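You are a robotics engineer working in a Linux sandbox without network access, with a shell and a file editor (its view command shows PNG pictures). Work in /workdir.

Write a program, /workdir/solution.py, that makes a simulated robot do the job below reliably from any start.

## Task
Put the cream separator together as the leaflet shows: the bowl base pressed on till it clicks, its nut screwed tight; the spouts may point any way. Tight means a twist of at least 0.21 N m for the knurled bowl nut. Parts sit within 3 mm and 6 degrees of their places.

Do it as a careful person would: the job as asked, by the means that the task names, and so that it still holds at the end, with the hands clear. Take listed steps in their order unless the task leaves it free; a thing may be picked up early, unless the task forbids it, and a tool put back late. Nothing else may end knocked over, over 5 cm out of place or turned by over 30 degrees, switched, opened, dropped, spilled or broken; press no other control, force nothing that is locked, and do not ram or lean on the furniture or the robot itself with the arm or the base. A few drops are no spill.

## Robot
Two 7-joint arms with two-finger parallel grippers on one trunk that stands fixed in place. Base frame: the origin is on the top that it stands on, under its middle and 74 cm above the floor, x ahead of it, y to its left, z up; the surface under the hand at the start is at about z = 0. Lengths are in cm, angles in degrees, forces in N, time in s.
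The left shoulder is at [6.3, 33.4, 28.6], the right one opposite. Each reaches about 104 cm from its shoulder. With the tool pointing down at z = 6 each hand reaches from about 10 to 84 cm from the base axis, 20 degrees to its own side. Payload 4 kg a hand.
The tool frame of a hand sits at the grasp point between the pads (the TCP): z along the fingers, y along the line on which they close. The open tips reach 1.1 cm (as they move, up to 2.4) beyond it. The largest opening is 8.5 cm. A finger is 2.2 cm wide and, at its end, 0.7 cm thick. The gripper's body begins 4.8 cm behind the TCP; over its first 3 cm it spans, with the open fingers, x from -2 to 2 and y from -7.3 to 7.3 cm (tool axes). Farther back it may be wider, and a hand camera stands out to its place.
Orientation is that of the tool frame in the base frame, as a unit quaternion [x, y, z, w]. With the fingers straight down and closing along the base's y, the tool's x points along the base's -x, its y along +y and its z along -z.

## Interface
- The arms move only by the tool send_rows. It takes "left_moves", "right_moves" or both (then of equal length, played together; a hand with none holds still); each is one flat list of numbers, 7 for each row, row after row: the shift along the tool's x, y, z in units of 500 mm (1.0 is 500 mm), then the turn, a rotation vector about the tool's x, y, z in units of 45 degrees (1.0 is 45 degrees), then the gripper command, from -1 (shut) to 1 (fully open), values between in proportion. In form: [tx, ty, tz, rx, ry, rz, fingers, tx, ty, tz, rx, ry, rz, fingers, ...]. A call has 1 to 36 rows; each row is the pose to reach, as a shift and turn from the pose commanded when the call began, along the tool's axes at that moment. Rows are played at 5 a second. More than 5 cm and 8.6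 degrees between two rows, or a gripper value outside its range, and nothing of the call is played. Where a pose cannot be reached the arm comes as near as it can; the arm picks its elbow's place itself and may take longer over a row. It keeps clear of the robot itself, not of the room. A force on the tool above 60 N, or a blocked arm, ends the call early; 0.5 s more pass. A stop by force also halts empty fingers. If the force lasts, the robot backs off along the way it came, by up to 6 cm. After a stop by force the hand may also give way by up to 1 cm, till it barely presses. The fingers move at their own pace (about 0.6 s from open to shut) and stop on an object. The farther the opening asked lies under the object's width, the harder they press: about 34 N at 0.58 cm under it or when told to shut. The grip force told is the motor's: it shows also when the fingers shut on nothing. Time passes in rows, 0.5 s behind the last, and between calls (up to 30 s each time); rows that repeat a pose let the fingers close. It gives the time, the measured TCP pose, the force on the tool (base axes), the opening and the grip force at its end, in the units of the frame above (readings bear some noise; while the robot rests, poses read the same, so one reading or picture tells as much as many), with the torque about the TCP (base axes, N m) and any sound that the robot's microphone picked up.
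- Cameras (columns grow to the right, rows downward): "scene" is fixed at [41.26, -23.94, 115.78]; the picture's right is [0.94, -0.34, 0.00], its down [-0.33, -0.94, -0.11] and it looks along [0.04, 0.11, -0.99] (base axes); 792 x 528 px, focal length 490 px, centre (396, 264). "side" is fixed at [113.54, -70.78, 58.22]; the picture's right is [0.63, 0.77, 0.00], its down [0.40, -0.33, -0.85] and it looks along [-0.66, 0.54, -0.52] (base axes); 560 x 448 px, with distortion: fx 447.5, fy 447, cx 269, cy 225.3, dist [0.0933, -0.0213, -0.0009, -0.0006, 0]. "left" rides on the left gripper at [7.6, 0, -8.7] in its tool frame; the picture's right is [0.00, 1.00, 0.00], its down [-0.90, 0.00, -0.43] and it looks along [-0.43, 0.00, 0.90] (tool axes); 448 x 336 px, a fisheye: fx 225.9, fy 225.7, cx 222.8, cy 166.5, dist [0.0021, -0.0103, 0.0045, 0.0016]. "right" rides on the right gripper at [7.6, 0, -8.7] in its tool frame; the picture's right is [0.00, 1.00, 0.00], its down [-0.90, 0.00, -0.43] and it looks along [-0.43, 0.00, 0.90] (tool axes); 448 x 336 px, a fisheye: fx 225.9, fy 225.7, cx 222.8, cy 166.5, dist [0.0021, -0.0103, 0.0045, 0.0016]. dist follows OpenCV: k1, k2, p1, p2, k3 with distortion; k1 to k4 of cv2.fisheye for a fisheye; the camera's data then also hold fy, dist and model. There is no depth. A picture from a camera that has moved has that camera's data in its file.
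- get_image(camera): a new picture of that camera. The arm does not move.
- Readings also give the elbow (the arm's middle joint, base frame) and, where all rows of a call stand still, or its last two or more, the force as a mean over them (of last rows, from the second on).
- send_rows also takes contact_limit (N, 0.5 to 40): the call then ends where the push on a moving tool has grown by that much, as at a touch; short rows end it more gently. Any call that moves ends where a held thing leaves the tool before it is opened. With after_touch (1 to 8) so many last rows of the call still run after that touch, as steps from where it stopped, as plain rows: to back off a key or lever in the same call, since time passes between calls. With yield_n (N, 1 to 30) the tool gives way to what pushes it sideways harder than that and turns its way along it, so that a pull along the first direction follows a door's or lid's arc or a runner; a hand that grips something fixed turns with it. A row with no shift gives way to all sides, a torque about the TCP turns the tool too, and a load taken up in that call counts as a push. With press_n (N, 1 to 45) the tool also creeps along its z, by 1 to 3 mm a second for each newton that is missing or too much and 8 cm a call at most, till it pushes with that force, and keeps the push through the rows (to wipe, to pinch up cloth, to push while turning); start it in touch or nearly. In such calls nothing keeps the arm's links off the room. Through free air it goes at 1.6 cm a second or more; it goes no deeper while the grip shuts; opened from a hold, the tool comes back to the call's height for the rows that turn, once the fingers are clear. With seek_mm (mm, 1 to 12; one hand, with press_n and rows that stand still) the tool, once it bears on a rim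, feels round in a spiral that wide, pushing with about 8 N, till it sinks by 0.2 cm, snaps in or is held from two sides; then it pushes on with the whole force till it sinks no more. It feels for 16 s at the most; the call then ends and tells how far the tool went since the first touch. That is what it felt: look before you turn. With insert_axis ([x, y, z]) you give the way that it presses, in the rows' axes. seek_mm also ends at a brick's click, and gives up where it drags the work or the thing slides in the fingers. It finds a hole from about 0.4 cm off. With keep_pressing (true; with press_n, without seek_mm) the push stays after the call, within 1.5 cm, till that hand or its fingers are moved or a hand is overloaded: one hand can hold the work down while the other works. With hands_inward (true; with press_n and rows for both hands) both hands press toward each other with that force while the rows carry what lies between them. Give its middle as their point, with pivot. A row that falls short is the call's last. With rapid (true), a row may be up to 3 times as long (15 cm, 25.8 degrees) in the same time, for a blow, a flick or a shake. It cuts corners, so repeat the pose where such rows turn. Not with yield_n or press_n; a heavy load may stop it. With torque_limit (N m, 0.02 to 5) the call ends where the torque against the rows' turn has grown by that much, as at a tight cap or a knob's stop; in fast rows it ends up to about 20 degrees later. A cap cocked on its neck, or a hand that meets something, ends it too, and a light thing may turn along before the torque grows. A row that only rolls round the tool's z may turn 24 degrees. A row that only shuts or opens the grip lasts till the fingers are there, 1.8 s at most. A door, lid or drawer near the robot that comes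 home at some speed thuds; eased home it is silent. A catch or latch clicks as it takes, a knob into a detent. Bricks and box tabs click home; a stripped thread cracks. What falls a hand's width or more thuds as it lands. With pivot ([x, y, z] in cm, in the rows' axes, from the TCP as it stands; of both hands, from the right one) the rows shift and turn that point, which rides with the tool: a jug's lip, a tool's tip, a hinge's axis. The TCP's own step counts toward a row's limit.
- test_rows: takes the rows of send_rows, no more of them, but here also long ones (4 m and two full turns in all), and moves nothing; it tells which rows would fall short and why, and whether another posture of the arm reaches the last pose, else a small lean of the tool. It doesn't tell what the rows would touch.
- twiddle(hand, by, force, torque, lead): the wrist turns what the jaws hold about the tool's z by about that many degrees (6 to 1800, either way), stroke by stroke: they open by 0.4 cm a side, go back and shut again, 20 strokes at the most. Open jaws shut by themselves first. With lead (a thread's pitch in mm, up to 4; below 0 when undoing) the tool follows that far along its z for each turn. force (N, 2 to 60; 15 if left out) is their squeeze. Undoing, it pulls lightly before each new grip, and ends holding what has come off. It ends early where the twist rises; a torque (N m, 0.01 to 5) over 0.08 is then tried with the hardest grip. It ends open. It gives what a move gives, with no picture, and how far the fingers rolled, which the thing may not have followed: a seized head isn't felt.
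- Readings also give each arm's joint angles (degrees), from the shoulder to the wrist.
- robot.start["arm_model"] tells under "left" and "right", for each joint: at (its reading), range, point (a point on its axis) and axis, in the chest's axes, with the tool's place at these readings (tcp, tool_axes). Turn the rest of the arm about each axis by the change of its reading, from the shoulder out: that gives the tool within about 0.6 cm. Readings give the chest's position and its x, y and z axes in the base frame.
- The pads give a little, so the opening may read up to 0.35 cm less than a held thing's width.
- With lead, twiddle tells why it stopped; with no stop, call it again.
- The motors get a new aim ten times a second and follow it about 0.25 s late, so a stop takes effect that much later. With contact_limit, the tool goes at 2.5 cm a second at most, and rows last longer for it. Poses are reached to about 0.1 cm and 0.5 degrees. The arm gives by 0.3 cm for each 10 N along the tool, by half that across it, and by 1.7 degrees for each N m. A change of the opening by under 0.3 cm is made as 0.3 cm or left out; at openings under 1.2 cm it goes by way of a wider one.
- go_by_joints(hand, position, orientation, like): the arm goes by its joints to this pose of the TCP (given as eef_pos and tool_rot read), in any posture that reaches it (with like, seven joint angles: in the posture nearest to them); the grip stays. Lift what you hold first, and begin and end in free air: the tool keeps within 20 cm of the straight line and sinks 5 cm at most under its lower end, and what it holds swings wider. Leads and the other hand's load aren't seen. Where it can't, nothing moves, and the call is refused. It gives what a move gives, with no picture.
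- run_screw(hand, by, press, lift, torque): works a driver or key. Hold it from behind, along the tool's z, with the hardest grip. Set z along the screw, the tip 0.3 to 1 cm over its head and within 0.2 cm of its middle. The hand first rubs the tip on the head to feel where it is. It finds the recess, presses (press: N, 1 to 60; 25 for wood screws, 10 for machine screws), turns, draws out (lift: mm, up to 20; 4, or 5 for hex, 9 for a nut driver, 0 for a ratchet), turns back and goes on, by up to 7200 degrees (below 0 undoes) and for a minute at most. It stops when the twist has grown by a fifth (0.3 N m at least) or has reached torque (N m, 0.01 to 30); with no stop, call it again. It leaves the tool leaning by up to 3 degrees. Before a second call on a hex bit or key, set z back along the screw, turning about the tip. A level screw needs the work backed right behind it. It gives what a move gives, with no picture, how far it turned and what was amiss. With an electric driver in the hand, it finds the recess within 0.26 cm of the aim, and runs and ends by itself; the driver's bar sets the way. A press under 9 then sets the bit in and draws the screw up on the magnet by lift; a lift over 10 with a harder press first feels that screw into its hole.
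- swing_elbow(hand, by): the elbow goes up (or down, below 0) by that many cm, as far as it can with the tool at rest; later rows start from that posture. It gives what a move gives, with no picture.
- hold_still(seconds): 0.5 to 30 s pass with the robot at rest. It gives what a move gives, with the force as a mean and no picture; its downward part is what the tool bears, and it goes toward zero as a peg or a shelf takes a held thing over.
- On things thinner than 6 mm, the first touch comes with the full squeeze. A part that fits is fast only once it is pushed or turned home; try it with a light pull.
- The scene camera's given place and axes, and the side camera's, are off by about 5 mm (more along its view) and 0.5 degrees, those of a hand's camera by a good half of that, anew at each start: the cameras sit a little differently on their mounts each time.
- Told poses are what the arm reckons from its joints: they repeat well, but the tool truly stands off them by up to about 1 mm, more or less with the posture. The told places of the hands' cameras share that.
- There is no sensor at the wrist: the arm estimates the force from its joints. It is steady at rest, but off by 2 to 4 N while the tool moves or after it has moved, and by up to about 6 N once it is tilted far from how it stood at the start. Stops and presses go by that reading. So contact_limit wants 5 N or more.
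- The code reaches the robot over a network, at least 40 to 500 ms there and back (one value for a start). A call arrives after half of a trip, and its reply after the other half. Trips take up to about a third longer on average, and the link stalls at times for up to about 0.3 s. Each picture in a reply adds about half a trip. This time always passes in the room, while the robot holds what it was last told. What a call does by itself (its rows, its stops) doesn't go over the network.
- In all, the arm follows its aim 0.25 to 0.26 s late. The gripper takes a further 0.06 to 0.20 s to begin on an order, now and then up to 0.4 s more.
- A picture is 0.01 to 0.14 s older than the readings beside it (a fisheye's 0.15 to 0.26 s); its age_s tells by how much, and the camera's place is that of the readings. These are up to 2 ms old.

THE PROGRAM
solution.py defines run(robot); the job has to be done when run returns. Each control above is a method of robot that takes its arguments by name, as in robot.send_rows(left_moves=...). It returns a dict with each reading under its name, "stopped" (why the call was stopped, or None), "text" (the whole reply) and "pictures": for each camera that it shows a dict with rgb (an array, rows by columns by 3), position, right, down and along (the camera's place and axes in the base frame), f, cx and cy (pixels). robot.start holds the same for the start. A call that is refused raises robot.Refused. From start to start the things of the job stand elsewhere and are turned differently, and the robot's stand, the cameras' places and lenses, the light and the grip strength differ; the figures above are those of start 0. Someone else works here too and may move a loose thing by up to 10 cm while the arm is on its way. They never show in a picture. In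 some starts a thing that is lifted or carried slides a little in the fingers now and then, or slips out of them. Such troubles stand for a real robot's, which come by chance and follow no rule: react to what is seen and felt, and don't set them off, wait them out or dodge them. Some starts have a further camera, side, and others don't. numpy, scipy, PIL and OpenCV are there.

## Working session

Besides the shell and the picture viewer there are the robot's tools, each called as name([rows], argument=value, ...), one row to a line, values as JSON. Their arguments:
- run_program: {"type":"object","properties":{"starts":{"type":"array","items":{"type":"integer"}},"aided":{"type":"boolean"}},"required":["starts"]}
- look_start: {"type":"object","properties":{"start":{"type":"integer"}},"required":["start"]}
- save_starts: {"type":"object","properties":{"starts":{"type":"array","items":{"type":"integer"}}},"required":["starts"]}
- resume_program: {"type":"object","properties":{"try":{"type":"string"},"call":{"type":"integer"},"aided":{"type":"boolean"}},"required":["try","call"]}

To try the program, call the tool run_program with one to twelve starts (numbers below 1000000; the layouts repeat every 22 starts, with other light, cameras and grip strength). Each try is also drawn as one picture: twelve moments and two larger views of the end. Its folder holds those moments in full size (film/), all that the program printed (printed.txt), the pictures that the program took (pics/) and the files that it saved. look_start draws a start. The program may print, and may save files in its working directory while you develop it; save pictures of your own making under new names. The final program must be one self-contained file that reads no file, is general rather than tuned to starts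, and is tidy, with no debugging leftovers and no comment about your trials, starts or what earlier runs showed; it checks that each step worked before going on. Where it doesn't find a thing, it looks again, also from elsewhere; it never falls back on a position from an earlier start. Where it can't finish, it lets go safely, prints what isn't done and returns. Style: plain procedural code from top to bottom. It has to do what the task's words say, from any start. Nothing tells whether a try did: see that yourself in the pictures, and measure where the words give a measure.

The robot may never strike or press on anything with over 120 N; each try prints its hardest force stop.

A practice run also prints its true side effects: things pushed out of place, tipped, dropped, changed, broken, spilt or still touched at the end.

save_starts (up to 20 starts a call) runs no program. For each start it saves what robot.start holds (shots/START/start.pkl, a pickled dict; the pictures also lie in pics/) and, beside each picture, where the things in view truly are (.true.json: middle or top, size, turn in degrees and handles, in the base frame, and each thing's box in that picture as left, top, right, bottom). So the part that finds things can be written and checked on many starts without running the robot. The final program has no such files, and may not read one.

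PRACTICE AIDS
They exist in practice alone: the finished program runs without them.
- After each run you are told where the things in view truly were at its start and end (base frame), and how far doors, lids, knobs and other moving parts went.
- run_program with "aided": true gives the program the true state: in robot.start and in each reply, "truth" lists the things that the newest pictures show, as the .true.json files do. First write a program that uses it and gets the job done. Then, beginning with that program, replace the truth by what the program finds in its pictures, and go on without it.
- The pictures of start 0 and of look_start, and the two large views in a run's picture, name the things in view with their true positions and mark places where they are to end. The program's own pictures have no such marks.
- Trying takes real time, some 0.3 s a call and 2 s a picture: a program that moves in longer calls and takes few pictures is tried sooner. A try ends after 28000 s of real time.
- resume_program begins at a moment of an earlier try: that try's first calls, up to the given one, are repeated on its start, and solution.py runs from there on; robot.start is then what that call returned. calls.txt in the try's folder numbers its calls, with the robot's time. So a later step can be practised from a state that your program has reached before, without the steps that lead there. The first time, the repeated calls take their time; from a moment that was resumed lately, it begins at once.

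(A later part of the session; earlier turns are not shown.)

```bash
cd /workdir; cat dev/p2_vision.py
```

```text
# ------------------------------------------------------------------ geometry

def unit(v):
    return v / np.maximum(np.linalg.norm(v, axis=-1, keepdims=True), 1e-9)


def heading(angle):
    return np.array([np.cos(np.radians(angle)), np.sin(np.radians(angle)), 0.0])


def bearing(v):
    return float(np.degrees(np.arctan2(v[1], v[0])))


def apart(a, b):
    """The level distance between two points."""
    return float(np.hypot(a[0] - b[0], a[1] - b[1]))


def turn_by(vector):
    return Rotation.from_rotvec(vector, degrees=True).as_matrix()


def angle_between(a, b):
    return float(np.degrees(np.arccos(np.clip(a @ b, -1, 1))))


def frame_of(axis):
    side = unit(np.cross([0, 1, 0] if abs(axis[1]) < .9 else [1, 0, 0], axis))
    return np.column_stack([side, np.cross(axis, side), axis])


def circle(radius, height, count):
    a = np.arange(count) * 2 * np.pi / count
    return np.column_stack([radius * np.cos(a), radius * np.sin(a), np.full(count, float(height))])


def size_of(kind):
    """The part's greatest radius and its height."""
    return np.max(SHAPES[kind]["outline"], axis=0)


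def surface_points(kind, pose, step=1.0):
    """Points all over the part at this pose."""
    outline = np.array(SHAPES[kind]["outline"], float)
    rings = [circle(*(a + (b - a) * share), int(8 + 4 * a[0] / step)) for a, b in zip(outline, outline[1:])
             for share in np.linspace(0, 1, int(np.linalg.norm(b - a) / step) + 2)]
    return pose[0] + np.vstack(rings) @ frame_of(pose[1]).T


def paint_of(kind):
    """The part's coloured rings as (radius, height, colour, the surface's normal)."""
    shape = SHAPES[kind]
    if "spots" not in shape:
        starts = np.array(shape["outline"], float)
        spans = np.roll(starts, -1, 0) - starts
        shape["spots"] = []
        for radius, height, colour in shape["paint"]:
            offsets = (radius, height) - starts
            shares = np.clip((offsets * spans).sum(1) / (spans ** 2).sum(1), 0, 1)
            dr, dz = unit(spans[np.argmin(np.linalg.norm(offsets - shares[:, None] * spans, axis=1))])
            shape["spots"].append((radius, height, colour, (0, 1) if colour == "dark" else (dz, -dr)))
    return shape["spots"]


def section_of(kind):
    """The cross-section as a mask of 50 cells to the cm, a little inside the true surface."""
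    shape = SHAPES[kind]
    if "section" not in shape:
        mask = np.zeros((600, 500), np.uint8)
        cv2.fillPoly(mask, [np.round(np.array(shape["outline"]) * 50).astype(np.int32)], 1)
        whole = np.pad(np.hstack([mask[:, ::-1], mask]), ((4, 0), (0, 0)))
        shape["section"] = cv2.erode(whole, np.ones((7, 7), np.uint8))[4:, 500:] > 0
    return shape["section"]


def fingertip(gap):
    """How far the tips reach beyond the TCP at this opening."""
    return 2.4 - 5.7 + np.sqrt(5.7 ** 2 - (gap / 2 - .6) ** 2)


def box_points(low, high, step):
    spans = [np.linspace(a, b, int(np.ceil((b - a) / step)) + 1) for a, b in zip(low, high)]
    return np.stack(np.meshgrid(*spans, indexing="ij"), -1).reshape(-1, 3)


def gripper_boxes(gap):
    """Fingers, their links and the palm as boxes (low corner, high corner) in the tool frame."""
    tip, half = fingertip(gap), gap / 2
    boxes = [((-2, -6.5 - .1 * gap, -7.8), (2, 6.5 + .1 * gap, -4.8))]
    for width, inner, outer, back, front in ((1.1, half, half + .75, tip - 2, tip),
                                             (1.1, half, half + 1.4, tip - 3.8, tip - 2),
                                             (1.6, half + .3, half + 2.6, tip - 5, tip - 3.8),
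                                             (2, half * .4, 5 + .25 * gap, -4.8, tip - 5)):
        boxes.append(((-width, inner, back), (width, outer, front)))
        boxes.append(((-width, -outer, back), (width, -inner, front)))
    return boxes


# ------------------------------------------------------------------ pictures

def project(view, points):
    x, y, z = np.moveaxis((points - view["eye"]) @ view["axes"], -1, 0)
    k = view["dist"]
    if view["model"] == "fisheye":
        r = np.maximum(np.hypot(x, y), 1e-9)
        t = np.minimum(np.arctan2(r, z), 1.4)
        s = t * t
        scale = t * (1 + s * (k[0] + s * (k[1] + s * (k[2] + s * k[3])))) / r
        u, v = x * scale, y * scale
    else:
        a, b = x / np.maximum(z, 1e-3), y / np.maximum(z, 1e-3)
        s = np.minimum(a * a + b * b, 1.5)
        scale = 1 + s * (k[0] + s * (k[1] + s * k[4]))
        u = a * scale + 2 * k[2] * a * b + k[3] * (s + 2 * a * a)
        v = b * scale + 2 * k[3] * a * b + k[2] * (s + 2 * b * b)
    return np.stack([view["cx"] + view["fx"] * u, view["cy"] + view["fy"] * v], -1)


def sample(image, pixels, method=cv2.INTER_LINEAR):
    grid = np.clip(pixels, -9, 2000).astype(np.float32).reshape(len(pixels), -1, 2)
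    values = cv2.remap(image, grid[..., 0], grid[..., 1], method)
    return values.reshape(pixels.shape[:-1] + image.shape[2:])


def chroma_of(rgb):
    log = np.log(cv2.GaussianBlur(rgb.astype(np.float32), (0, 0), .6) + 8)
    return log[..., :2] - log[..., 1:], log.mean(-1)


def white_balance(rgb):
    """A camera's colour cast and the wood's brightness, from the grey and the wood it shows."""
    chroma, light = chroma_of(rgb)
    lit = (light > 4.1) & (light < 5.45)
    bins = np.arange(-.305, .45, .01)
    counts = np.histogram2d(*chroma[lit].T, bins=[bins, bins])[0]
    counts = np.sqrt(ndimage.gaussian_filter(counts, 1.5))
    both = (counts * ndimage.shift(counts, -WOOD / .01, order=1))[15:46, 15:46]
    cast = (np.array(np.unravel_index(np.argmax(both), both.shape)) - 15) * .01
    wooden = lit & (np.linalg.norm(chroma - cast - WOOD, axis=-1) < .05)
    return cast, float(np.median(light[wooden if wooden.any() else lit]))


def slopes_of(image):
    return cv2.Scharr(image, cv2.CV_32F, 1, 0) / 32, cv2.Scharr(image, cv2.CV_32F, 0, 1) / 32


def edge_field(gx, gy, floor):
    """Edge direction as a doubled angle; its length is near 1 at a clear edge and 0 elsewhere."""
    xx, yy, xy = (gx * gx).sum(-1), (gy * gy).sum(-1), (gx * gy).sum(-1)
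    return np.stack([xx - yy, 2 * xy], -1) / (xx + yy + floor * floor)[..., None]


def remount(view, mount):
    """Correct a view's place by the camera's error on its mount (shift, turn)."""
    view["eye"] = view["told eye"] + view["told axes"] @ mount[:3]
    view["axes"] = view["told axes"] @ turn_by(mount[3:])


def make_view(picture, balance, mount, tool=None, gap=None):
    axes = np.column_stack([picture["right"], picture["down"], picture["along"]])
    view = {"told eye": np.array(picture["position"], float),
            "told axes": Rotation.from_matrix(axes).as_matrix(),
            "model": picture.get("model"), "dist": picture.get("dist", np.zeros(5)),
            "fx": picture["f"], "fy": picture.get("fy", picture["f"]),
            "cx": picture["cx"], "cy": picture["cy"], "tool": tool, "maps": {}, "found": {}}
    remount(view, mount)
    cast, wood_light = balance
    chroma, light = chroma_of(picture["rgb"])
    view["chroma"], view["light"] = chroma - cast.astype(np.float32), light - wood_light
    view["image"] = cv2.GaussianBlur(picture["rgb"].astype(np.float32), (0, 0), .55)
    view["image"] *= 140 / np.exp(wood_light)
    view["gx"], view["gy"] = slopes_of(view["image"])
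    view["edges"] = edge_field(view["gx"], view["gy"], 9)

    rows, columns = np.indices(light.shape)
    inside = np.zeros(light.shape, bool)
    inside[3:-3, 3:-3] = True
    if view["model"] == "fisheye":
        inside &= np.hypot(columns - view["cx"], rows - view["cy"]) < view["fx"]
    gripper = np.zeros(light.shape, np.uint8)
    if tool is not None:
        for low, high in gripper_boxes(gap):
            pixels = project(view, tool[0] + box_points(low, high, 1.5) @ tool[1].T)
            cv2.fillConvexPoly(gripper, cv2.convexHull(np.round(pixels).astype(np.int32)), 1)
        gripper = cv2.dilate(gripper, np.ones((7, 7), np.uint8))
    view["inside"] = inside.astype(np.float32)
    view["free"] = (inside & (gripper == 0)).astype(np.float32)
    return view


def colour_map(view, colour):
    """How well each pixel has this colour, from 0 to 1."""
    if colour not in view["maps"]:
        if colour == "dark":
            match = np.clip((-view["light"] - .3) / .4, 0, 1)
        else:
            start, end, width = COLOURS[colour]
            offset, span = view["chroma"] - start, np.subtract(end, start)
            share = np.clip(offset @ span / (span @ span), 0, 1)[..., None]
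            miss = np.linalg.norm(offset - share * span, axis=-1)
            match = np.exp(-.5 * (miss / (width * (1 + share[..., 0] * (span @ span > .1)))) ** 4)
            if colour == "steel":
                match *= np.clip((view["light"] + .9) / .3, 0, 1)
            if colour == "slate":
                match *= np.clip((.3 - view["light"]) / .15, 0, 1)
        view["maps"][colour] = match.astype(np.float32)
    return view["maps"][colour]


def in_sight(view, points, solids):
    """Which points lie in the picture, hidden neither by the gripper nor by these solids."""
    pixels = project(view, points)
    seen = sample(view["free"], pixels) > .99
    if view["tool"] is not None:
        before_fingers = (points - view["tool"][0]) @ view["tool"][1] - (1.3, 0, 0)
        near = (before_fingers[:, 0] > 0) & (before_fingers[:, 2] < 2)
        seen |= near & (sample(view["inside"], pixels) > .99)
    steps = np.arange(.1, 13, .1)[None, :, None]
    rays = points[:, None] + unit(view["eye"] - points)[:, None] * steps
    for kind, (foot, axis) in solids:
        height = (rays - foot) @ axis
        radius = np.sqrt(np.maximum(((rays - foot) ** 2).sum(-1) - height ** 2, 0))
        cells = np.clip(height * 50 + .5, 0, 599), np.clip(radius * 50 + .5, 0, 499)
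        seen &= ~section_of(kind)[cells[0].astype(int), cells[1].astype(int)].any(1)
    return seen


def visible_edges(view, kind, pose, others=()):
    """Points on the part's rings and side contours, with tangents, in the part's frame."""
    foot, axis = pose
    frame = frame_of(axis)
    eye = (view["eye"] - foot) @ frame
    points, tangents = [], []
    shape = SHAPES[kind]
    for radius, height in shape.get("under", shape["rings"]) if eye[2] < 0 else shape["rings"]:
        ring = circle(radius, height, int(16 + 14 * radius))
        points.append(ring)
        tangents.append(unit(np.cross(UP, ring)))
    outline = np.array(shape["outline"], float)
    for (r0, z0), (r1, z1) in zip(outline, outline[1:]):
        if z1 - z0 < .9 or r1 == 0:
            continue
        cosine = (r0 + (r1 - r0) / (z1 - z0) * (eye[2] - z0)) / max(np.hypot(*eye[:2]), 1e-6)
        if abs(cosine) < .9:
            for side in (-1, 1):
                out = heading(bearing(eye) + side * np.degrees(np.arccos(cosine)))
                low, high = r0 * out + z0 * UP, r1 * out + z1 * UP
                shares = np.linspace(0, 1, int(3 * (z1 - z0)) + 2)[1:-1, None]
                points.append(low + shares * (high - low))
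                tangents.append(np.tile(unit(high - low), (len(shares), 1)))
    points, tangents = np.vstack(points), np.vstack(tangents)
    seen = in_sight(view, foot + points @ frame.T, [(kind, pose), *others])
    return points[seen], tangents[seen]


def pixels_and_normals(view, points, tangents):
    pixels = project(view, points)
    along = unit(project(view, points + .02 * tangents) - pixels)
    return pixels, np.stack([along[..., 1], -along[..., 0]], -1)


def edge_agreement(view, pixels, normals):
    field = sample(view["edges"], pixels)
    x, y = normals[..., 0], normals[..., 1]
    return field[..., 0] * (x * x - y * y) + field[..., 1] * 2 * x * y


def nearest_edges(view, pixels, normals, reach):
    """For each pixel the offset along its normal to the best edge, and that edge's weight."""
    steps = np.arange(-reach - .25, reach + .3, .25)
    line = pixels[:, None] + normals[:, None] * steps[None, :, None]
    gx, gy = (sample(view[name], line, cv2.INTER_CUBIC) for name in ("gx", "gy"))
    across = np.linalg.norm(gx * normals[:, None, :1] + gy * normals[:, None, 1:], axis=-1)
    peaks = (across[:, 1:-1] > across[:, :-2]) & (across[:, 1:-1] >= across[:, 2:])
    best = np.argmax(peaks * across[:, 1:-1] * np.exp(-.5 * (steps[1:-1] / reach) ** 2), 1) + 1
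    index = np.arange(len(pixels))
    before, top, after = (across[index, best + k] for k in (-1, 0, 1))
    offsets = steps[best] + .125 * (before - after) / np.minimum(before - 2 * top + after, -1e-6)
    offsets = np.where(peaks.any(1), offsets, 0)
    agreement = edge_agreement(view, line[index, best], normals)
    return offsets, np.where(peaks.any(1), np.clip(agreement, 0, 1), 0)


def moved(pose, change, axes, pivot):
    """The pose shifted and turned (change: six numbers along axes) about a point on its axis."""
    foot, axis = pose
    new_axis = turn_by(axes @ change[3:]) @ axis
    return foot + pivot * (axis - new_axis) + axes @ change[:3], new_axis


def fit_pose(views, kind, pose, freedom, axes=np.eye(3), pivot=0.0, others=()):
    """Pull the part's edges onto the pictures'; freedom is how far each of six numbers may go."""
    freedom = np.asarray(freedom, float)
    change = np.zeros(6)
    for reach in (2.5, 1.75, 1.25, 1.25):
        now = moved(pose, change, axes, pivot)
        frame, centre = frame_of(now[1]), now[0] + pivot * now[1]
        rows = []
        for view in views:
            points, tangents = visible_edges(view, kind, now, others)
            if len(points) < 12:
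                continue
            arms = (points - pivot * UP) @ frame.T
            pixels, normals = pixels_and_normals(view, centre + arms, tangents @ frame.T)
            motions = [*axes.T, *(np.radians(np.cross(line, arms)) for line in axes.T)]
            slopes = [((project(view, centre + arms + .01 * motion) - pixels) * normals).sum(-1) / .01
                      for motion in motions]
            rows.append(np.column_stack([*slopes, *nearest_edges(view, pixels, normals, reach)]))
        if not rows:
            break
        rows = np.vstack(rows)
        slope, offsets, weights = rows[:, :6] * freedom, rows[:, 6], rows[:, 7]
        step = np.zeros(6)
        for _ in range(6):
            trust = weights / (1 + ((offsets - slope @ step) / (.35 * reach)) ** 2)
            step = np.linalg.solve(slope.T @ (slope * trust[:, None]) + np.eye(6),
                                   slope.T @ (trust * offsets) - change / np.maximum(freedom, 1e-9))
        change += step * freedom
    return moved(pose, change, axes, pivot)


def visible_paint(view, kind, pose, others=()):
    """For each colour the points of the part that show it to the camera."""
    frame, painted = frame_of(pose[1]), {}
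    for radius, height, colour, normal in paint_of(kind):
        spots = pose[0] + circle(radius, height, 20) @ frame.T
        facing = (unit(view["eye"] - spots) * (circle(*normal, 20) @ frame.T)).sum(1)
        spots = spots[facing > (.7 if colour == "dark" else .3)]
        if len(spots) > 3:
            painted.setdefault(colour, []).extend(spots[in_sight(view, spots, [(kind, pose), *others])])
    return {colour: np.array(spots) for colour, spots in painted.items() if len(spots) > 3}


def match_of(views, kind, pose, others=()):
    """How well the pictures show the part at this pose, by edges and colours, from 0 to 1."""
    foot, frame = pose[0], frame_of(pose[1])
    edges, shares = [], {}
    for view in views:
        points, tangents = visible_edges(view, kind, pose, others)
        if len(points) < 20:
            continue
        pixels, normals = pixels_and_normals(view, foot + points @ frame.T, tangents @ frame.T)
        offsets, weights = nearest_edges(view, pixels, normals, 1.5)
        edges.extend(weights * np.exp(-.5 * (offsets / .9) ** 2))
        for colour, spots in visible_paint(view, kind, pose, others).items():
            shares.setdefault(colour, []).extend(sample(colour_map(view, colour), project(view, spots)))
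    colours = [np.mean(match) for match in shares.values()]
    return float(np.sqrt(np.mean(edges) * (np.mean(colours) + min(colours)) / 2)) if colours else 0.0


def edge_scores(views, kind, pose, changes, axes=np.eye(3), pivot=0.0, others=()):
    """How well the part's edges lie on the pictures' after each of these changes of its pose."""
    frame = frame_of(pose[1])
    turns = turn_by(changes[:, 3:] @ axes.T).transpose(0, 2, 1)
    centres = pose[0] + pivot * pose[1] + changes[:, :3] @ axes.T
    scores = np.zeros(len(changes))
    for view in views:
        points, tangents = visible_edges(view, kind, pose, others)
        if len(points) >= 20:
            thin = slice(None, None, 1 + len(points) // 120)
            arms, tangents = (points[thin] - pivot * UP) @ frame.T, tangents[thin] @ frame.T
            pixels, normals = pixels_and_normals(view, centres[:, None] + arms @ turns, tangents @ turns)
            scores += edge_agreement(view, pixels, normals).mean(1)
    return scores


def colour_scores(views, kind, pose, shifts):
    """How well the part's colours lie on the pictures' after each of these shifts."""
    scores = np.zeros(len(shifts))
    for view in views:
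        painted = visible_paint(view, kind, pose)
        for colour, spots in painted.items():
            pixels = project(view, shifts[:, None] + spots[::1 + len(spots) // 16])
            scores += sample(colour_map(view, colour), pixels).mean(1) / len(painted)
    return scores


def changes_within(spans):
    ranges = [np.arange(-int(far / step), int(far / step) + 1) * step for far, step in spans]
    return np.stack(np.meshgrid(*ranges, indexing="ij"), -1)


def search_pose(views, kind, pose, spans, freedom, axes=np.eye(3), pivot=0.0, others=()):
    """The best pose within spans (six pairs: how far, in what steps) of this one, and its match."""
    changes = changes_within(spans)
    flat = changes.reshape(-1, 6)
    scores = edge_scores(views, kind, pose, flat, axes, pivot, others).reshape(changes.shape[:-1])
    peaks = np.flatnonzero(scores == ndimage.maximum_filter(scores, 3))
    results = []
    for peak in peaks[np.argsort(-scores.ravel()[peaks])[:3]]:
        start = moved(pose, flat[peak], axes, pivot)
        fitted = fit_pose(views, kind, start, freedom, axes, pivot, others)
        results.append((fitted, match_of(views, kind, fitted, others)))
    return max(results, key=lambda result: result[1])


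def plan_view(view, area, cell, height):
    """Where the cells of a level grid at this height lie in the picture."""
    key = (area, cell, round(height * 2) / 2)
    if key not in view["maps"]:
        x, y = np.arange(area[0], area[1], cell), np.arange(area[2], area[3], cell)
        grid = np.stack(np.broadcast_arrays(x[:, None], y[None, :], key[2]), -1)
        view["maps"][key] = project(view, grid).astype(np.float32)
    return view["maps"][key]


def ring_kernel(radius, cell):
    """A ring-shaped weight, and the doubled angle of its normal, on a grid."""
    half = int(radius / cell) + 2
    x, y = np.indices((2 * half + 1, 2 * half + 1)) - half
    weight = np.clip(1 - abs(np.hypot(x, y) - radius / cell), 0, 1)
    angle = 2 * np.arctan2(x, y)
    return weight / weight.sum(), np.cos(angle), np.sin(angle)


def find_standing(view, kind, area, level, cell=.25, count=4):
    """Parts of this kind standing at this level within area (x0, x1, y0, y1), as (pose, match)."""
    edges, colours = 0, []
    for radius, height in SHAPES[kind]["rings"][:2]:
        flat = sample(view["image"], plan_view(view, area, cell, level + height))
        field = edge_field(*slopes_of(cv2.GaussianBlur(flat, (0, 0), .7)), 30 * cell)
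        weight, cosine, sine = ring_kernel(radius, cell)
        edges += (cv2.filter2D(field[..., 0], -1, weight * cosine)
                  + cv2.filter2D(field[..., 1], -1, weight * sine)) / 2
    for radius, height, colour, normal in paint_of(kind):
        if normal[1] > -.1:
            flat = sample(colour_map(view, colour), plan_view(view, area, cell, level + height))
            colours.append(cv2.filter2D(flat, -1, ring_kernel(radius, cell)[0]))
    scores = np.maximum(edges, 0) * np.mean(colours, 0)
    peaks = np.argwhere((scores == ndimage.maximum_filter(scores, int(2.5 / cell))) & (scores > .06))
    found = []
    for i, j in peaks[np.argsort(-scores[tuple(peaks.T)])[:count]]:
        foot = np.array([area[0] + i * cell, area[2] + j * cell, level])
        pose = fit_pose([view], kind, (foot, UP), LEVEL)
        found.append((pose, match_of([view], kind, pose)))
    return sorted(found, key=lambda result: -result[1])


def silhouette(view, solids):
    mask = np.zeros(view["free"].shape, np.uint8)
    for kind, pose in solids:
        pixels = np.clip(project(view, surface_points(kind, pose, 2)), -999, 999)
        cv2.fillConvexPoly(mask, cv2.convexHull(np.round(pixels).astype(np.int32)), 1)
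    return mask


def coloured_places(views, kind, area, top, known, count):
    """Compact places in space where all views see the part's colour, apart from the known solids."""
    cell = .5
    spans = np.arange(area[0], area[1], cell), np.arange(area[2], area[3], cell), np.arange(.5, top, cell)
    grid = np.stack(np.meshgrid(*spans, indexing="ij"), -1)
    votes, voters = 0, 0
    for view in views:
        pixels = project(view, grid.reshape(len(grid), -1, 3))
        seen = sample(view["free"] * (1 - silhouette(view, known)), pixels)
        votes += seen * sample(colour_map(view, SHAPES[kind]["paint"][0][2]), pixels)
        voters += seen
    solid = ((votes / np.maximum(voters, 2)) ** 4).reshape(grid.shape[:-1])
    blur = np.clip(size_of(kind)[0] / 2, 1, 1.4) / cell
    density = ndimage.gaussian_filter(solid, blur, mode=("nearest", "nearest", "constant"))
    density -= 1.5 * ndimage.gaussian_filter(density, (3 * blur, 3 * blur, 0), mode="nearest")
    peaks = np.argwhere((density == ndimage.maximum_filter(density, 7)) & (density > .02))
    return grid[tuple(peaks[np.argsort(-density[tuple(peaks.T)])[:count]].T)]


def stands_out(views, kind, pose, known):
    """The share of the part's surroundings in the pictures that hasn't its own colour."""
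    shares = []
    for view in views:
        own = silhouette(view, [(kind, pose)])
        inner, outer = (cv2.dilate(own, np.ones((size, size), np.uint8)) for size in (7, 17))
        border = (outer > inner) & (view["free"] > silhouette(view, known))
        shares.extend(1 - colour_map(view, SHAPES[kind]["paint"][0][2])[border])
    return float(np.mean(shares)) if shares else 1.0


def find_fallen(views, kind, place, others):
    """The part near this place, whichever way it lies, as (pose, match)."""
    pivot = size_of(kind)[1] * .45
    changes = changes_within([(1.65, .4)] * 2 + [(1.6, .5)] + [(0, 1)] * 3).reshape(-1, 6)
    guesses = []
    for index, height in enumerate(np.linspace(1, -1, int(np.clip(100 * pivot, 100, 250)))):
        axis = np.sqrt(1 - height ** 2) * heading(137.5 * index) + height * UP
        pose = place - pivot * axis, axis
        colours = colour_scores(views, kind, pose, changes[:, :3])
        likely = np.argsort(-colours)[:150]
        scores = colours[likely] + edge_scores(views, kind, pose, changes[likely])
        guesses.append((scores.max(), (pose[0] + changes[likely[np.argmax(scores)], :3], axis)))
    results = []
    for _, pose in sorted(guesses, key=lambda guess: -guess[0])[:len(guesses) // 14]:
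        for _ in range(3):
            pose = fit_pose(views, kind, pose, ANY_WAY, pivot=pivot, others=others)
        results.append((pose, match_of(views, kind, pose, others)))
    return max(results, key=lambda result: result[1])
```

```bash
cd /workdir; cat dev/p3_motion.py
```

```text
# ------------------------------------------------------------------ moving the arms
# A stance is the TCP's x, y, z, then the bearing of the camera's side of the hand, the lean
# of the fingers toward that side and their roll across it.

def stance(position, yaw, lean=0.0, roll=0.0):
    return np.array([*position, yaw, lean, roll], float)


def raised(pose, by):
    return pose + (0, 0, by, 0, 0, 0)


def at_height(pose, z):
    return raised(pose, z - pose[2])


def tool_axes(pose):
    level = np.column_stack([heading(pose[3]), heading(pose[3] - 90), -UP])
    return level @ turn_by([0, pose[4], 0]) @ turn_by([pose[5], 0, 0])


def other_hand(hand):
    return HANDS[hand == "left"]


def shoulder_of(job, hand):
    return np.add(job["arms"][hand]["point"][1], job["reading"]["chest position"])


def outward(job, hand, position):
    return bearing(position[:3] - shoulder_of(job, hand))


def gap_of(job, hand):
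    return job["reading"][hand + "_finger_gap"]


def stance_of(position, axes, near):
    """The stance with these tool axes whose bearing is nearest to the given one."""
    yaw, lean, roll = Rotation.from_matrix(axes * (1, -1, -1)).as_euler("ZYX", degrees=True)
    return stance(position, yaw + 360 * round((near - yaw) / 360), -lean, roll)


def measured(job, hand):
    """The hand's stance as read, its bearing counted the way that the wrist is wound."""
    reading = job["reading"]
    position = np.array(reading[hand + "_eef_pos"], float)
    axes = Rotation.from_quat(reading[hand + "_tool_rot"]).as_matrix()
    wrist = reading[hand + "_joint angles"][6] * (1 if hand == "right" else -1)
    upright = axes[2, 2] < -.8 or hand not in job["aim"]
    return stance_of(position, axes, outward(job, hand, position) + wrist if upright else job["aim"][hand][3])


def wrist_offset(job, hand, pose):
    """From the shoulder to the wrist at this stance, and how far that can be at most."""
    arm = job["arms"][hand]
    shoulder, elbow, wrist = (np.array(arm["point"][k]) for k in (1, 3, 5))
    point = pose[:3] - tool_axes(pose)[:, 2] * np.linalg.norm(wrist - arm["tcp"])
    return (point - shoulder_of(job, hand),
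            np.linalg.norm(elbow - shoulder) + np.linalg.norm(wrist - elbow) - 1.5)


def reach_margin(job, hand, pose):
    """How far (cm) the wrist is from the inner and outer ends of the arm's reach."""
    offset, full = wrist_offset(job, hand, pose)
    other = shoulder_of(job, other_hand(hand))
    room = min(apart(point, other) for point in (pose[:3], offset + shoulder_of(job, hand)))
    twist = 140 - abs(pose[3] - bearing(offset))
    span = np.linalg.norm(offset)
    return min(full - span, span - 24, np.hypot(*offset[:2]) - 21, room - 25, twist / 4)


def within_reach(job, hand, pose):
    """The stance, shifted level as far as the arm's reach makes it necessary."""
    offset, full = wrist_offset(job, hand, pose)
    radius = np.hypot(*offset[:2])
    allowed = np.clip(radius, 21, np.sqrt(max(full ** 2 - offset[2] ** 2, 25 ** 2)))
    return pose + (*(offset[:2] * (allowed / radius - 1)), 0, 0, 0, 0)


def tilted_to_reach(job, hand, pose):
    """The stance, with the fingers tilted toward or from the shoulder if only that reaches it."""
    way = np.radians(outward(job, hand, pose) - pose[3])
    choices = [pose + (0, 0, 0, 0, tilt * np.cos(way), tilt * np.sin(way)) for tilt in (0, 8, -8, 15, -15, 22, 30)]
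    return max(choices, key=lambda choice: min(reach_margin(job, hand, choice), 1))


def note(job, reading):
    job["reading"] = reading
    job["clicked"] |= any(sound in reading["text"] for sound in ("snap", "click"))
    return reading["stopped"]


def rows_from(start, poses, gap):
    axes = tool_axes(start)
    grip = float(np.clip(2 * gap / FULL_OPENING - 1, -1, 1))
    rows = []
    for pose in poses:
        turn = Rotation.from_matrix(axes.T @ tool_axes(pose)).as_rotvec(degrees=True)
        rows += [*((pose[:3] - start[:3]) @ axes / 50), *(turn / 45), grip]
    return [float(number) for number in rows]


def path_between(start, end, step):
    """Stances from start to end, at most step cm apart, easing in and out."""
    turn = np.abs(end[3:] - start[3:]).sum()
    length = max(np.linalg.norm(end[:3] - start[:3]) / step, turn / 8)
    if length < .01:
        return []
    if length <= 2:
        paces = np.ones(int(np.ceil(length)))
    else:
        paces = np.r_[.5, np.ones(int(np.ceil(length - 1))), .5]
    return [start + (end - start) * share for share in np.cumsum(paces) / paces.sum()]


def move(job, hand, *waypoints, step=4.0, rest=0, **options):
    """Move through the waypoints. Gives why the hand stopped short, or None."""
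    poses, last = [], job["aim"][hand]
    for waypoint in waypoints:
        poses += path_between(last, waypoint, step)
        last = waypoint
    poses += [last] * max(rest, not poses)
    while poses:
        start = job["aim"][hand]
        count = min(36, len(poses))
        while abs(poses[count - 1][3] - start[3]) > 160:
            count -= 1
        rows = rows_from(start, poses[:count], job["opening"][hand])
        stopped = note(job, job["robot"].send_rows(**{hand + "_moves": rows}, **options))
        end, poses, now = poses[count - 1], poses[count:], measured(job, hand)
        miss = np.abs(now - end)
        if not stopped and "out of reach" in job["reading"]["text"] and miss[:3].max() > .25:
            stopped = "fell short"
        if stopped or "press_n" in options or miss[:3].max() > .8 or miss[3:].max() > 3:
            plumb = np.abs(end - start)[[0, 1, 3, 4, 5]].max() < .01 and "seek_mm" not in options
            job["aim"][hand] = at_height(end, now[2]) if plumb and miss[:2].max() < .5 else now
            return stopped or (None if "press_n" in options else "fell short")
        if "contact_limit" in options or np.linalg.norm((end - start)[:3]) < 2:
            job["aim"][hand] = end
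        else:
            job["aim"][hand] = end + (now - end) * np.where(miss > (.15, .15, .15, .6, .6, .6), 1, .25)
    return None


def feel_to(job, hand, target, step=.5):
    """Go straight to the target unless something is in the way. Tells if it got there."""
    for _ in range(4):
        before = job["aim"][hand]
        stopped = move(job, hand, target, step=step, contact_limit=7)
        if not stopped:
            return True
        if np.linalg.norm((job["aim"][hand] - before)[:3]) < .12 or "left the tool" in stopped:
            break
        step = min(step, .15)
    return False


def lower(job, hand, z, step=.5):
    return feel_to(job, hand, at_height(job["aim"][hand], z), step)


def set_opening(job, hand, gap):
    job["opening"][hand] = gap
    return move(job, hand, rest=2)


def take_view(job, camera):
    return view_from(job, camera, job["robot"].get_image(camera=camera)["pictures"][camera])


def view_from(job, camera, picture):
    if camera not in job["balance"]:
        job["balance"][camera] = white_balance(picture["rgb"])
    mount = job["mount"].get(camera, np.zeros(6))
    if camera not in HANDS:
        return make_view(picture, job["balance"][camera], mount)
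    now = measured(job, camera)
    return make_view(picture, job["balance"][camera], mount, (now[:3], tool_axes(now)),
                     gap_of(job, camera))


# ------------------------------------------------------------------ keeping clear of things

def distance_table(kind):
    """Distance to the part over radius 0..20 and height -15..40, 10 cells to the cm."""
    shape = SHAPES[kind]
    if "distance" not in shape:
        mask = np.ones((550, 200), np.uint8)
        cv2.fillPoly(mask, [np.round((np.array(shape["outline"]) + (0, 15)) * 10).astype(np.int32)], 0)
        shape["distance"] = ndimage.distance_transform_edt(mask) / 10
    return shape["distance"]


def clearance(points, solids):
    least = 10.0
    for kind, (foot, axis) in solids:
        height = (points - foot) @ axis
        radius = np.sqrt(np.maximum(((points - foot) ** 2).sum(-1) - height ** 2, 0))
        cells = np.clip(height * 10 + 150.5, 0, 549), np.clip(radius * 10 + .5, 0, 199)
        least = min(least, distance_table(kind)[cells[0].astype(int), cells[1].astype(int)].min())
    return least


def hand_points(pose, gap):
    """Points on the gripper, its camera and the wrist at this stance."""
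    boxes = [*gripper_boxes(gap), ((3, -2.5, -12), (10, 2.5, -6.5))]
    points = [box_points(low, high, 1.5) for low, high in boxes]
    points += [circle(4.8, z, 14) for z in np.arange(-34, -7, 2.0)]
    return pose[:3] + np.vstack(points) @ tool_axes(pose).T


def solids_of(thing):
    solids = [(thing["kind"], thing["pose"])]
    if "pipe" in thing:
        way = heading(thing["pipe"])
        solids.append(("pipe", (thing["pose"][0] + 5.4 * way + PIPE_HEIGHT[thing["kind"]] * UP, way)))
    return solids


def known_solids(job, but=None):
    return [solid for thing in job["stack"] + job["loose"] if thing is not but for solid in solids_of(thing)]


def obstacles(job, but=None):
    posts = [np.zeros(3)] + [shoulder_of(job, hand) * (1, 1, 0) for hand in HANDS]
    return known_solids(job, but) + job["pegs"] + [("post", (foot, UP)) for foot in posts]


def stack_top(job):
    return max((thing["pose"][0][2] + size_of(thing["kind"])[1] for thing in job["stack"]), default=0)


def clear_height(points, pose, solids):
    """How high the TCP must be at this stance for these points of the tool to be over everything."""
    cloud = pose[:3] + points @ tool_axes(pose).T
    lift = 1.2 - cloud[:, 2].min()
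    for kind, (foot, axis) in solids:
        tilt = np.hypot(*axis[:2])
        for radius, height in SHAPES[kind]["outline"]:
            centre = foot + axis * height
            near = np.hypot(*(cloud - centre)[:, :2].T) < radius + 2.3 + tilt
            if near.any():
                lift = max(lift, centre[2] + radius * tilt + 1.2 - cloud[near, 2].min())
    return pose[2] + lift


def travel(job, hand, target, load=None, but=None):
    """Bring the hand and its load (points of the tool) to the target, rising only where it must."""
    start, solids = job["aim"][hand], known_solids(job, but) + job["pegs"]
    gap = max(gap_of(job, hand), job["opening"][hand])
    points = (hand_points(start, gap)[::3] - start[:3]) @ tool_axes(start)
    if load is not None:
        points = np.vstack([points, load])
    legs = max(np.linalg.norm((target - start)[:2]) / 3.8, np.abs(target - start)[3:].sum() / 7.9)
    stops = [start + (target - start) * share for share in np.linspace(0, 1, int(legs) + 2)]
    heights = [max(start[2], clear_height(points, within_reach(job, hand, stop), solids)) for stop in stops]
    heights = np.maximum.accumulate(np.maximum(heights, heights[1:] + [target[2]]))
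    for index in range(len(stops) - 2, 0, -1):
        heights[index] = max(heights[index], heights[index + 1] - 6)
    route = [within_reach(job, hand, at_height(stop, z)) for stop, z in zip(stops, heights)]
    return move(job, hand, *route, within_reach(job, hand, target), rest=1)
```

```bash
cd /workdir; cat dev/p4_finding.py
```

```text
# ------------------------------------------------------------------ finding things

def around(point, radius):
    x, y = round(float(point[0])), round(float(point[1]))
    return x - radius, x + radius, y - radius, y + radius


def housing_of(job):
    return job["stack"][0]["pose"][0]


def park(job, hand):
    """Take the hand up and out to its own side, where it is in nobody's way."""
    side = 1 if hand == "left" else -1
    home = stance(shoulder_of(job, hand) * (1, 1, 0) + 46 * heading(32 * side) + 39 * UP, 32 * side)
    for _ in range(3):
        start = job["aim"][hand]
        if np.linalg.norm(start - home) < 3:
            break
        lifted = [at_height(start, max(start[2], z)) for z in (stack_top(job) + 4, 36)]
        move(job, hand, *(within_reach(job, hand, pose) for pose in lifted), home)


def unwind(job, hand):
    """Put the arm into its plain posture, elbow up, if it has wound itself far from that."""
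    side = 1 if hand == "right" else -1
    joints = job["reading"][hand + "_joint angles"]
    if abs(joints[2]) < 90 and abs(joints[0] - side * outward(job, hand, job["aim"][hand])) < 90:
        return
    park(job, hand)
    pose = job["aim"][hand]
    offset, full = wrist_offset(job, hand, pose)
    bend = 2 * np.degrees(np.arccos(min(np.linalg.norm(offset) / (full + 1.5), 1)))
    pitch = angle_between(unit(offset), UP) - bend / 2
    like = [side * bearing(offset), pitch, 0, bend, 0, 180 - pitch - bend, side * (pose[3] - bearing(offset))]
    try:
        note(job, job["robot"].go_by_joints(
            hand=hand, position=pose[:3].tolist(), like=[float(angle) for angle in like],
            orientation=Rotation.from_matrix(tool_axes(pose)).as_quat().tolist()))
    except job["robot"].Refused:
        return
    job["aim"][hand] = measured(job, hand)


def take_turn(job, hand):
    """Let this hand work, with the other out of the way."""
    park(job, other_hand(hand))
    job["hand"] = hand
    unwind(job, hand)


def look_from(job, hand, pose):
    """A picture from this stance, or from above it where something is in the way."""
    job["opening"][hand] = FULL_OPENING
    points = (hand_points(pose, FULL_OPENING)[::3] - pose[:3]) @ tool_axes(pose)
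    pose = at_height(pose, max(pose[2], clear_height(points, pose, known_solids(job)) + 1))
    travel(job, hand, tilted_to_reach(job, hand, pose))
    return take_view(job, hand)


def look_over(job, point, height, hands):
    """Pictures of a place from three sides, by the hand that reaches it best."""
    above = point * (1, 1, 0) + height * UP
    hand = max(hands, key=lambda hand: (min(reach_margin(job, hand, stance(above, outward(job, hand, above))), 8)
                                        + 3 * (hand == job["hand"])))
    take_turn(job, hand)
    yaw = outward(job, hand, above)
    return [look_from(job, hand, stance(above - 3 * heading(yaw) + 8 * heading(yaw + turn), yaw))
            for turn in (180, 60, -60)]


def find_housing(views):
    found = [result for view in views for result in find_standing(view, "housing", WHOLE_TABLE, 0)]
    pose, match = max(found, key=lambda result: result[1], default=(None, 0))
    return pose[0] if match > .5 else None


def seen_edges(view, kind, pose):
    points, tangents = visible_edges(view, kind, pose)
    frame = frame_of(pose[1])
    pixels, normals = pixels_and_normals(view, pose[0] + points @ frame.T, tangents @ frame.T)
    offsets, weights = nearest_edges(view, pixels, normals, 1.5)
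    return points, pixels + offsets[:, None] * normals, normals, weights


def calibrate(job, hand):
    """Learn how the hand's camera sits and where the spindle is, from views round the housing."""
    take_turn(job, hand)
    views, edges, housing = [], [], housing_of(job)
    for turn, z, back in ((0, 25, 5), (-90, 17, 5), (-100, 13, 0), (0, 12, 0), (100, 13, 0), (90, 17, 5)):
        yaw = outward(job, hand, housing) + turn
        view = look_from(job, hand, stance(housing + z * UP - back * heading(yaw), yaw))
        for rough, _ in find_standing(view, "housing", around(housing, 14), 0, count=1):
            pose, match = search_pose([view], "housing", rough, [(.4, .2)] * 2 + [(.9, .3)] + [(0, 1)] * 3,
                                      (1, 1, 1, 2, 2, 0), pivot=6)
            if match > .5:
                views.append(view)
                edges.append(seen_edges(view, "housing", pose))
                housing = rough[0] if len(views) == 1 else housing
    if len(views) < 4:
        return

    def misfit(x):
        errors = [x[:6] / .35]
        for view, (points, pixels, normals, weights) in zip(views, edges):
            remount(view, x[:6])
            errors.append(((project(view, points + (*x[6:], 0)) - pixels) * normals).sum(1) * weights)
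        return np.concatenate(errors)

    best = least_squares(misfit, np.r_[np.zeros(6), housing[:2]], loss="cauchy", f_scale=.6).x
    job["mount"][hand], job["centre"][hand] = best[:6], np.r_[best[6:], 0]
    job["stack"][0]["pose"] = job["centre"][hand], UP
    log('calibrated', hand, len(views), best)


def pipe_bearing(views, kind, pose):
    """Which way a spout's pipe points."""
    angles, scores = np.arange(-180, 180, 4), 0
    colour = SHAPES[kind]["paint"][0][2]
    for view in views:
        spots = np.array([[pose[0] + radius * heading(angle) + PIPE_HEIGHT[kind] * UP
                           for radius in (8.5, 9.5, 10.5, 11.3)] for angle in angles])
        scores = scores + sample(colour_map(view, colour), project(view, spots)).mean(1)
    return float(angles[np.argmax(ndimage.gaussian_filter1d(scores, 1, mode="wrap"))])


def shown(view, kind, pose, others=()):
    """Whether enough of the part would be in this picture to judge it."""
    radius, height = SHAPES[kind]["rings"][0]
    spots = pose[0] + circle(radius + .1, height + .1, 16) @ frame_of(pose[1]).T
    return in_sight(view, spots, others).mean() > .7


def overlap(kind, pose, things):
    """Whether a part standing here would take the room of one of these things."""
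    return any(apart(pose[0], thing["pose"][0]) < .8 * (size_of(kind)[0] + size_of(thing["kind"])[0])
               for thing in things)


def survey(job, views):
    """List the loose parts that the views agree on, the likeliest first."""
    stack, guesses = solids_of(job["stack"][0]), []
    for kind in dict.fromkeys(ORDER):
        places = []
        for view in views:
            if kind not in view["found"]:
                view["found"][kind] = find_standing(view, kind, around(housing_of(job), 60),
                                                    RACK_HEIGHT.get(kind, 0), count=ORDER.count(kind) + 3)
            for pose, match in view["found"][kind]:
                if match > .4 and all(apart(pose[0], other[0]) > 1.2 for other in places):
                    places.append(pose)
        for pose in places:
            fits = [(view, fit_pose([view], kind, pose, LEVEL)) for view in views if shown(view, kind, pose, stack)]
            best = sorted(match_of([view], kind, fit, stack) for view, fit in fits)[-3:]
            guesses.append({"kind": kind, "pose": pose, "match": sum(best) / (len(best) + .3)})
    found = []
    for guess in sorted(guesses, key=lambda guess: -guess["match"] - .012 * size_of(guess["kind"])[0]):
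        kind = guess["kind"]
        wanted = sum(other["kind"] == kind for other in found) < ORDER.count(kind)
        if wanted and guess["match"] > .42 and not overlap(kind, guess["pose"], found + job["stack"]):
            if kind in PIPE_HEIGHT:
                guess["pipe"] = pipe_bearing(views, kind, guess["pose"])
            found.append(guess)
    job["loose"] = found
    job["pegs"] = [("peg", (thing["pose"][0] * (1, 1, 0), UP)) for thing in found if thing["kind"] == "disc"]
    log('survey', len(found), [(t['kind'], t['pose'][0][:2].round(1).tolist(), round(t['match'], 2)) for t in found])


def table_ends(job):
    """Two places on either side of the housing, along the row of parts."""
    offsets = np.array([(thing["pose"][0] - housing_of(job))[:2] for thing in job["loose"]] + [(0, 30)])
    way = np.r_[np.linalg.svd(offsets)[2][0], 0]
    return [housing_of(job) + 24 * side * way for side in (1, -1)]


def get_bearings(job):
    """Find the housing and the parts, and calibrate the hands' cameras. Tells if that worked."""
    views = [view_from(job, camera, picture) for camera, picture in job["reading"]["pictures"].items()]
    for hand in HANDS:
        park(job, hand)
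    views.insert(0, take_view(job, "scene"))
    housing = find_housing(views)
    for y in (0, -25, 25):
        if housing is None:
            housing = find_housing(look_over(job, np.array([42.0, y, 0]), 34, HANDS))
    if housing is None:
        return False
    job["stack"].append({"kind": "housing", "pose": (housing, UP)})
    survey(job, views)
    for hand in HANDS * 2:
        if hand not in job["centre"]:
            calibrate(job, hand)
    if not job["centre"]:
        return False
    views = views[:1]
    job["ends"] = table_ends(job)
    for point in job["ends"]:
        views = look_over(job, point, 32, job["centre"]) + views
    survey(job, views)
    if len(job["loose"]) < len(ORDER):
        survey(job, look_over(job, housing, 32, job["centre"]) + views)
    return True


def spot(job, view, thing, radius):
    """Look for a standing part within radius of where it was, and note where it is."""
    kind, foot = thing["kind"], thing["pose"][0]
    others = [other for other in job["loose"] + job["stack"][:1] if other is not thing]
    found = [search_pose([view], kind, thing["pose"], [(.8, .2)] * 2 + [(0, 1)] * 4, LEVEL)]
    if found[0][1] < .68:
        found += [(pose, match - .05) for pose, match in find_standing(view, kind, around(foot, radius + 9), foot[2], .2, 8)]
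    log('spot', kind, foot, [(p[0], round(m, 2)) for p, m in found[:3]])
    found = [(pose, match) for pose, match in found
             if match > .5 and apart(pose[0], foot) < radius and not overlap(kind, pose, others)]
    if found:
        thing["pose"] = max(found, key=lambda result: result[1])[0]
        if kind in PIPE_HEIGHT:
            thing["pipe"] = pipe_bearing([view], kind, thing["pose"])
    return bool(found)


def check_neighbours(job, view, thing):
    """Follow any other part in this picture that has been moved."""
    for other in job["loose"]:
        kind, pose = other["kind"], other["pose"]
        if other is not thing and not other.get("fallen") and apart(pose[0], view["eye"]) < 25:
            hiding = [solid for solid in known_solids(job, other) if solid[0] != "disc"]
            if shown(view, kind, pose, hiding) and match_of([view], kind, fit_pose([view], kind, pose, LEVEL)) < .4:
                spot(job, view, other, 11)


def settled(kind, pose):
    """The pose, set square on the table, the board or the rack if it stands there, else None."""
    levels = [0, BOARD_HEIGHT, RACK_HEIGHT.get(kind, 0)]
    level = min(levels, key=lambda level: abs(level - pose[0][2]))
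    if angle_between(pose[1], UP) < 4 and abs(level - pose[0][2]) < .35:
        return np.r_[pose[0][:2], level], UP
    return None


def likeliest_pose(job, views, thing, area):
    """Where in the area these views show the part best, in whatever way it lies, and the match."""
    kind, known = thing["kind"], known_solids(job, thing)

    def neighbours(place):
        return [(other, pose) for other, pose in known if apart(pose[0], place) < 9 + size_of(other)[0]]

    def judged(pose):
        twin = any(other == kind and np.linalg.norm(pose[0] - foot) < 1 for other, (foot, _) in known)
        if twin or surface_points(kind, pose)[:, 2].min() < -.7:
            return pose, 0.0
        match = match_of(views, kind, pose, neighbours(pose[0]))
        grey = SHAPES[kind]["paint"][0][2] == "steel"
        return pose, match * (stands_out(views, kind, pose, known) ** .5 if grey else 1)

    others = [other for other in job["loose"] + job["stack"][:1] if other is not thing]
    results = [(thing["pose"], 0.0)]
    for level in {0, RACK_HEIGHT.get(kind, 0)}:
        for view in views:
            for pose, match in find_standing(view, kind, area, level, count=6):
                if match > .45 and not overlap(kind, pose, others):
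                    for _ in range(2):
                        pose = fit_pose(views, kind, pose, ANY_WAY, others=neighbours(pose[0]))
                    results.append(judged(pose))
    places = list(coloured_places(views, kind, area, max(9, stack_top(job) + 3), known, 7))
    if apart(thing["pose"][0], housing_of(job)) < 8:
        heights = np.arange(stack_top(job), PARTS[kind]["seat"] - 2, -2.5) + size_of(kind)[1] * .45
        places[2:2] = [housing_of(job) + height * UP for height in heights]
    for place in places:
        if max(match for _, match in results) < .68:
            results.append(judged(find_fallen(views, kind, place, neighbours(place))[0]))
    log('likeliest', kind, [(p[0], p[1], round(m, 2)) for p, m in sorted(results, key=lambda r: -r[1])[:3]])
    return max(results, key=lambda result: result[1])


def find_again(job, thing):
    """Look for a part that isn't where it was: round that place, then over the whole table."""
    kind = thing["kind"]
    places = [(thing["pose"][0], 20, 20), (housing_of(job), 32, 30)] + [(end, 32, 30) for end in job["ends"]]
    for point, height, radius in places:
        views = look_over(job, point, height, job["centre"])
        pose, match = likeliest_pose(job, views, thing, around(point, radius))
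        if match > .42 and (height > 20 or apart(pose[0], point) > 7):
            views = look_over(job, pose[0], 20, job["centre"])
            pose, match = likeliest_pose(job, views, thing, around(pose[0], 8))
        if match > .5:
            standing = settled(kind, pose)
            thing.update(pose=standing or pose, fallen=standing is None, views=views)
            if kind in PIPE_HEIGHT:
                thing["pipe"] = pipe_bearing(views, kind, pose)
            return True
    return False
```

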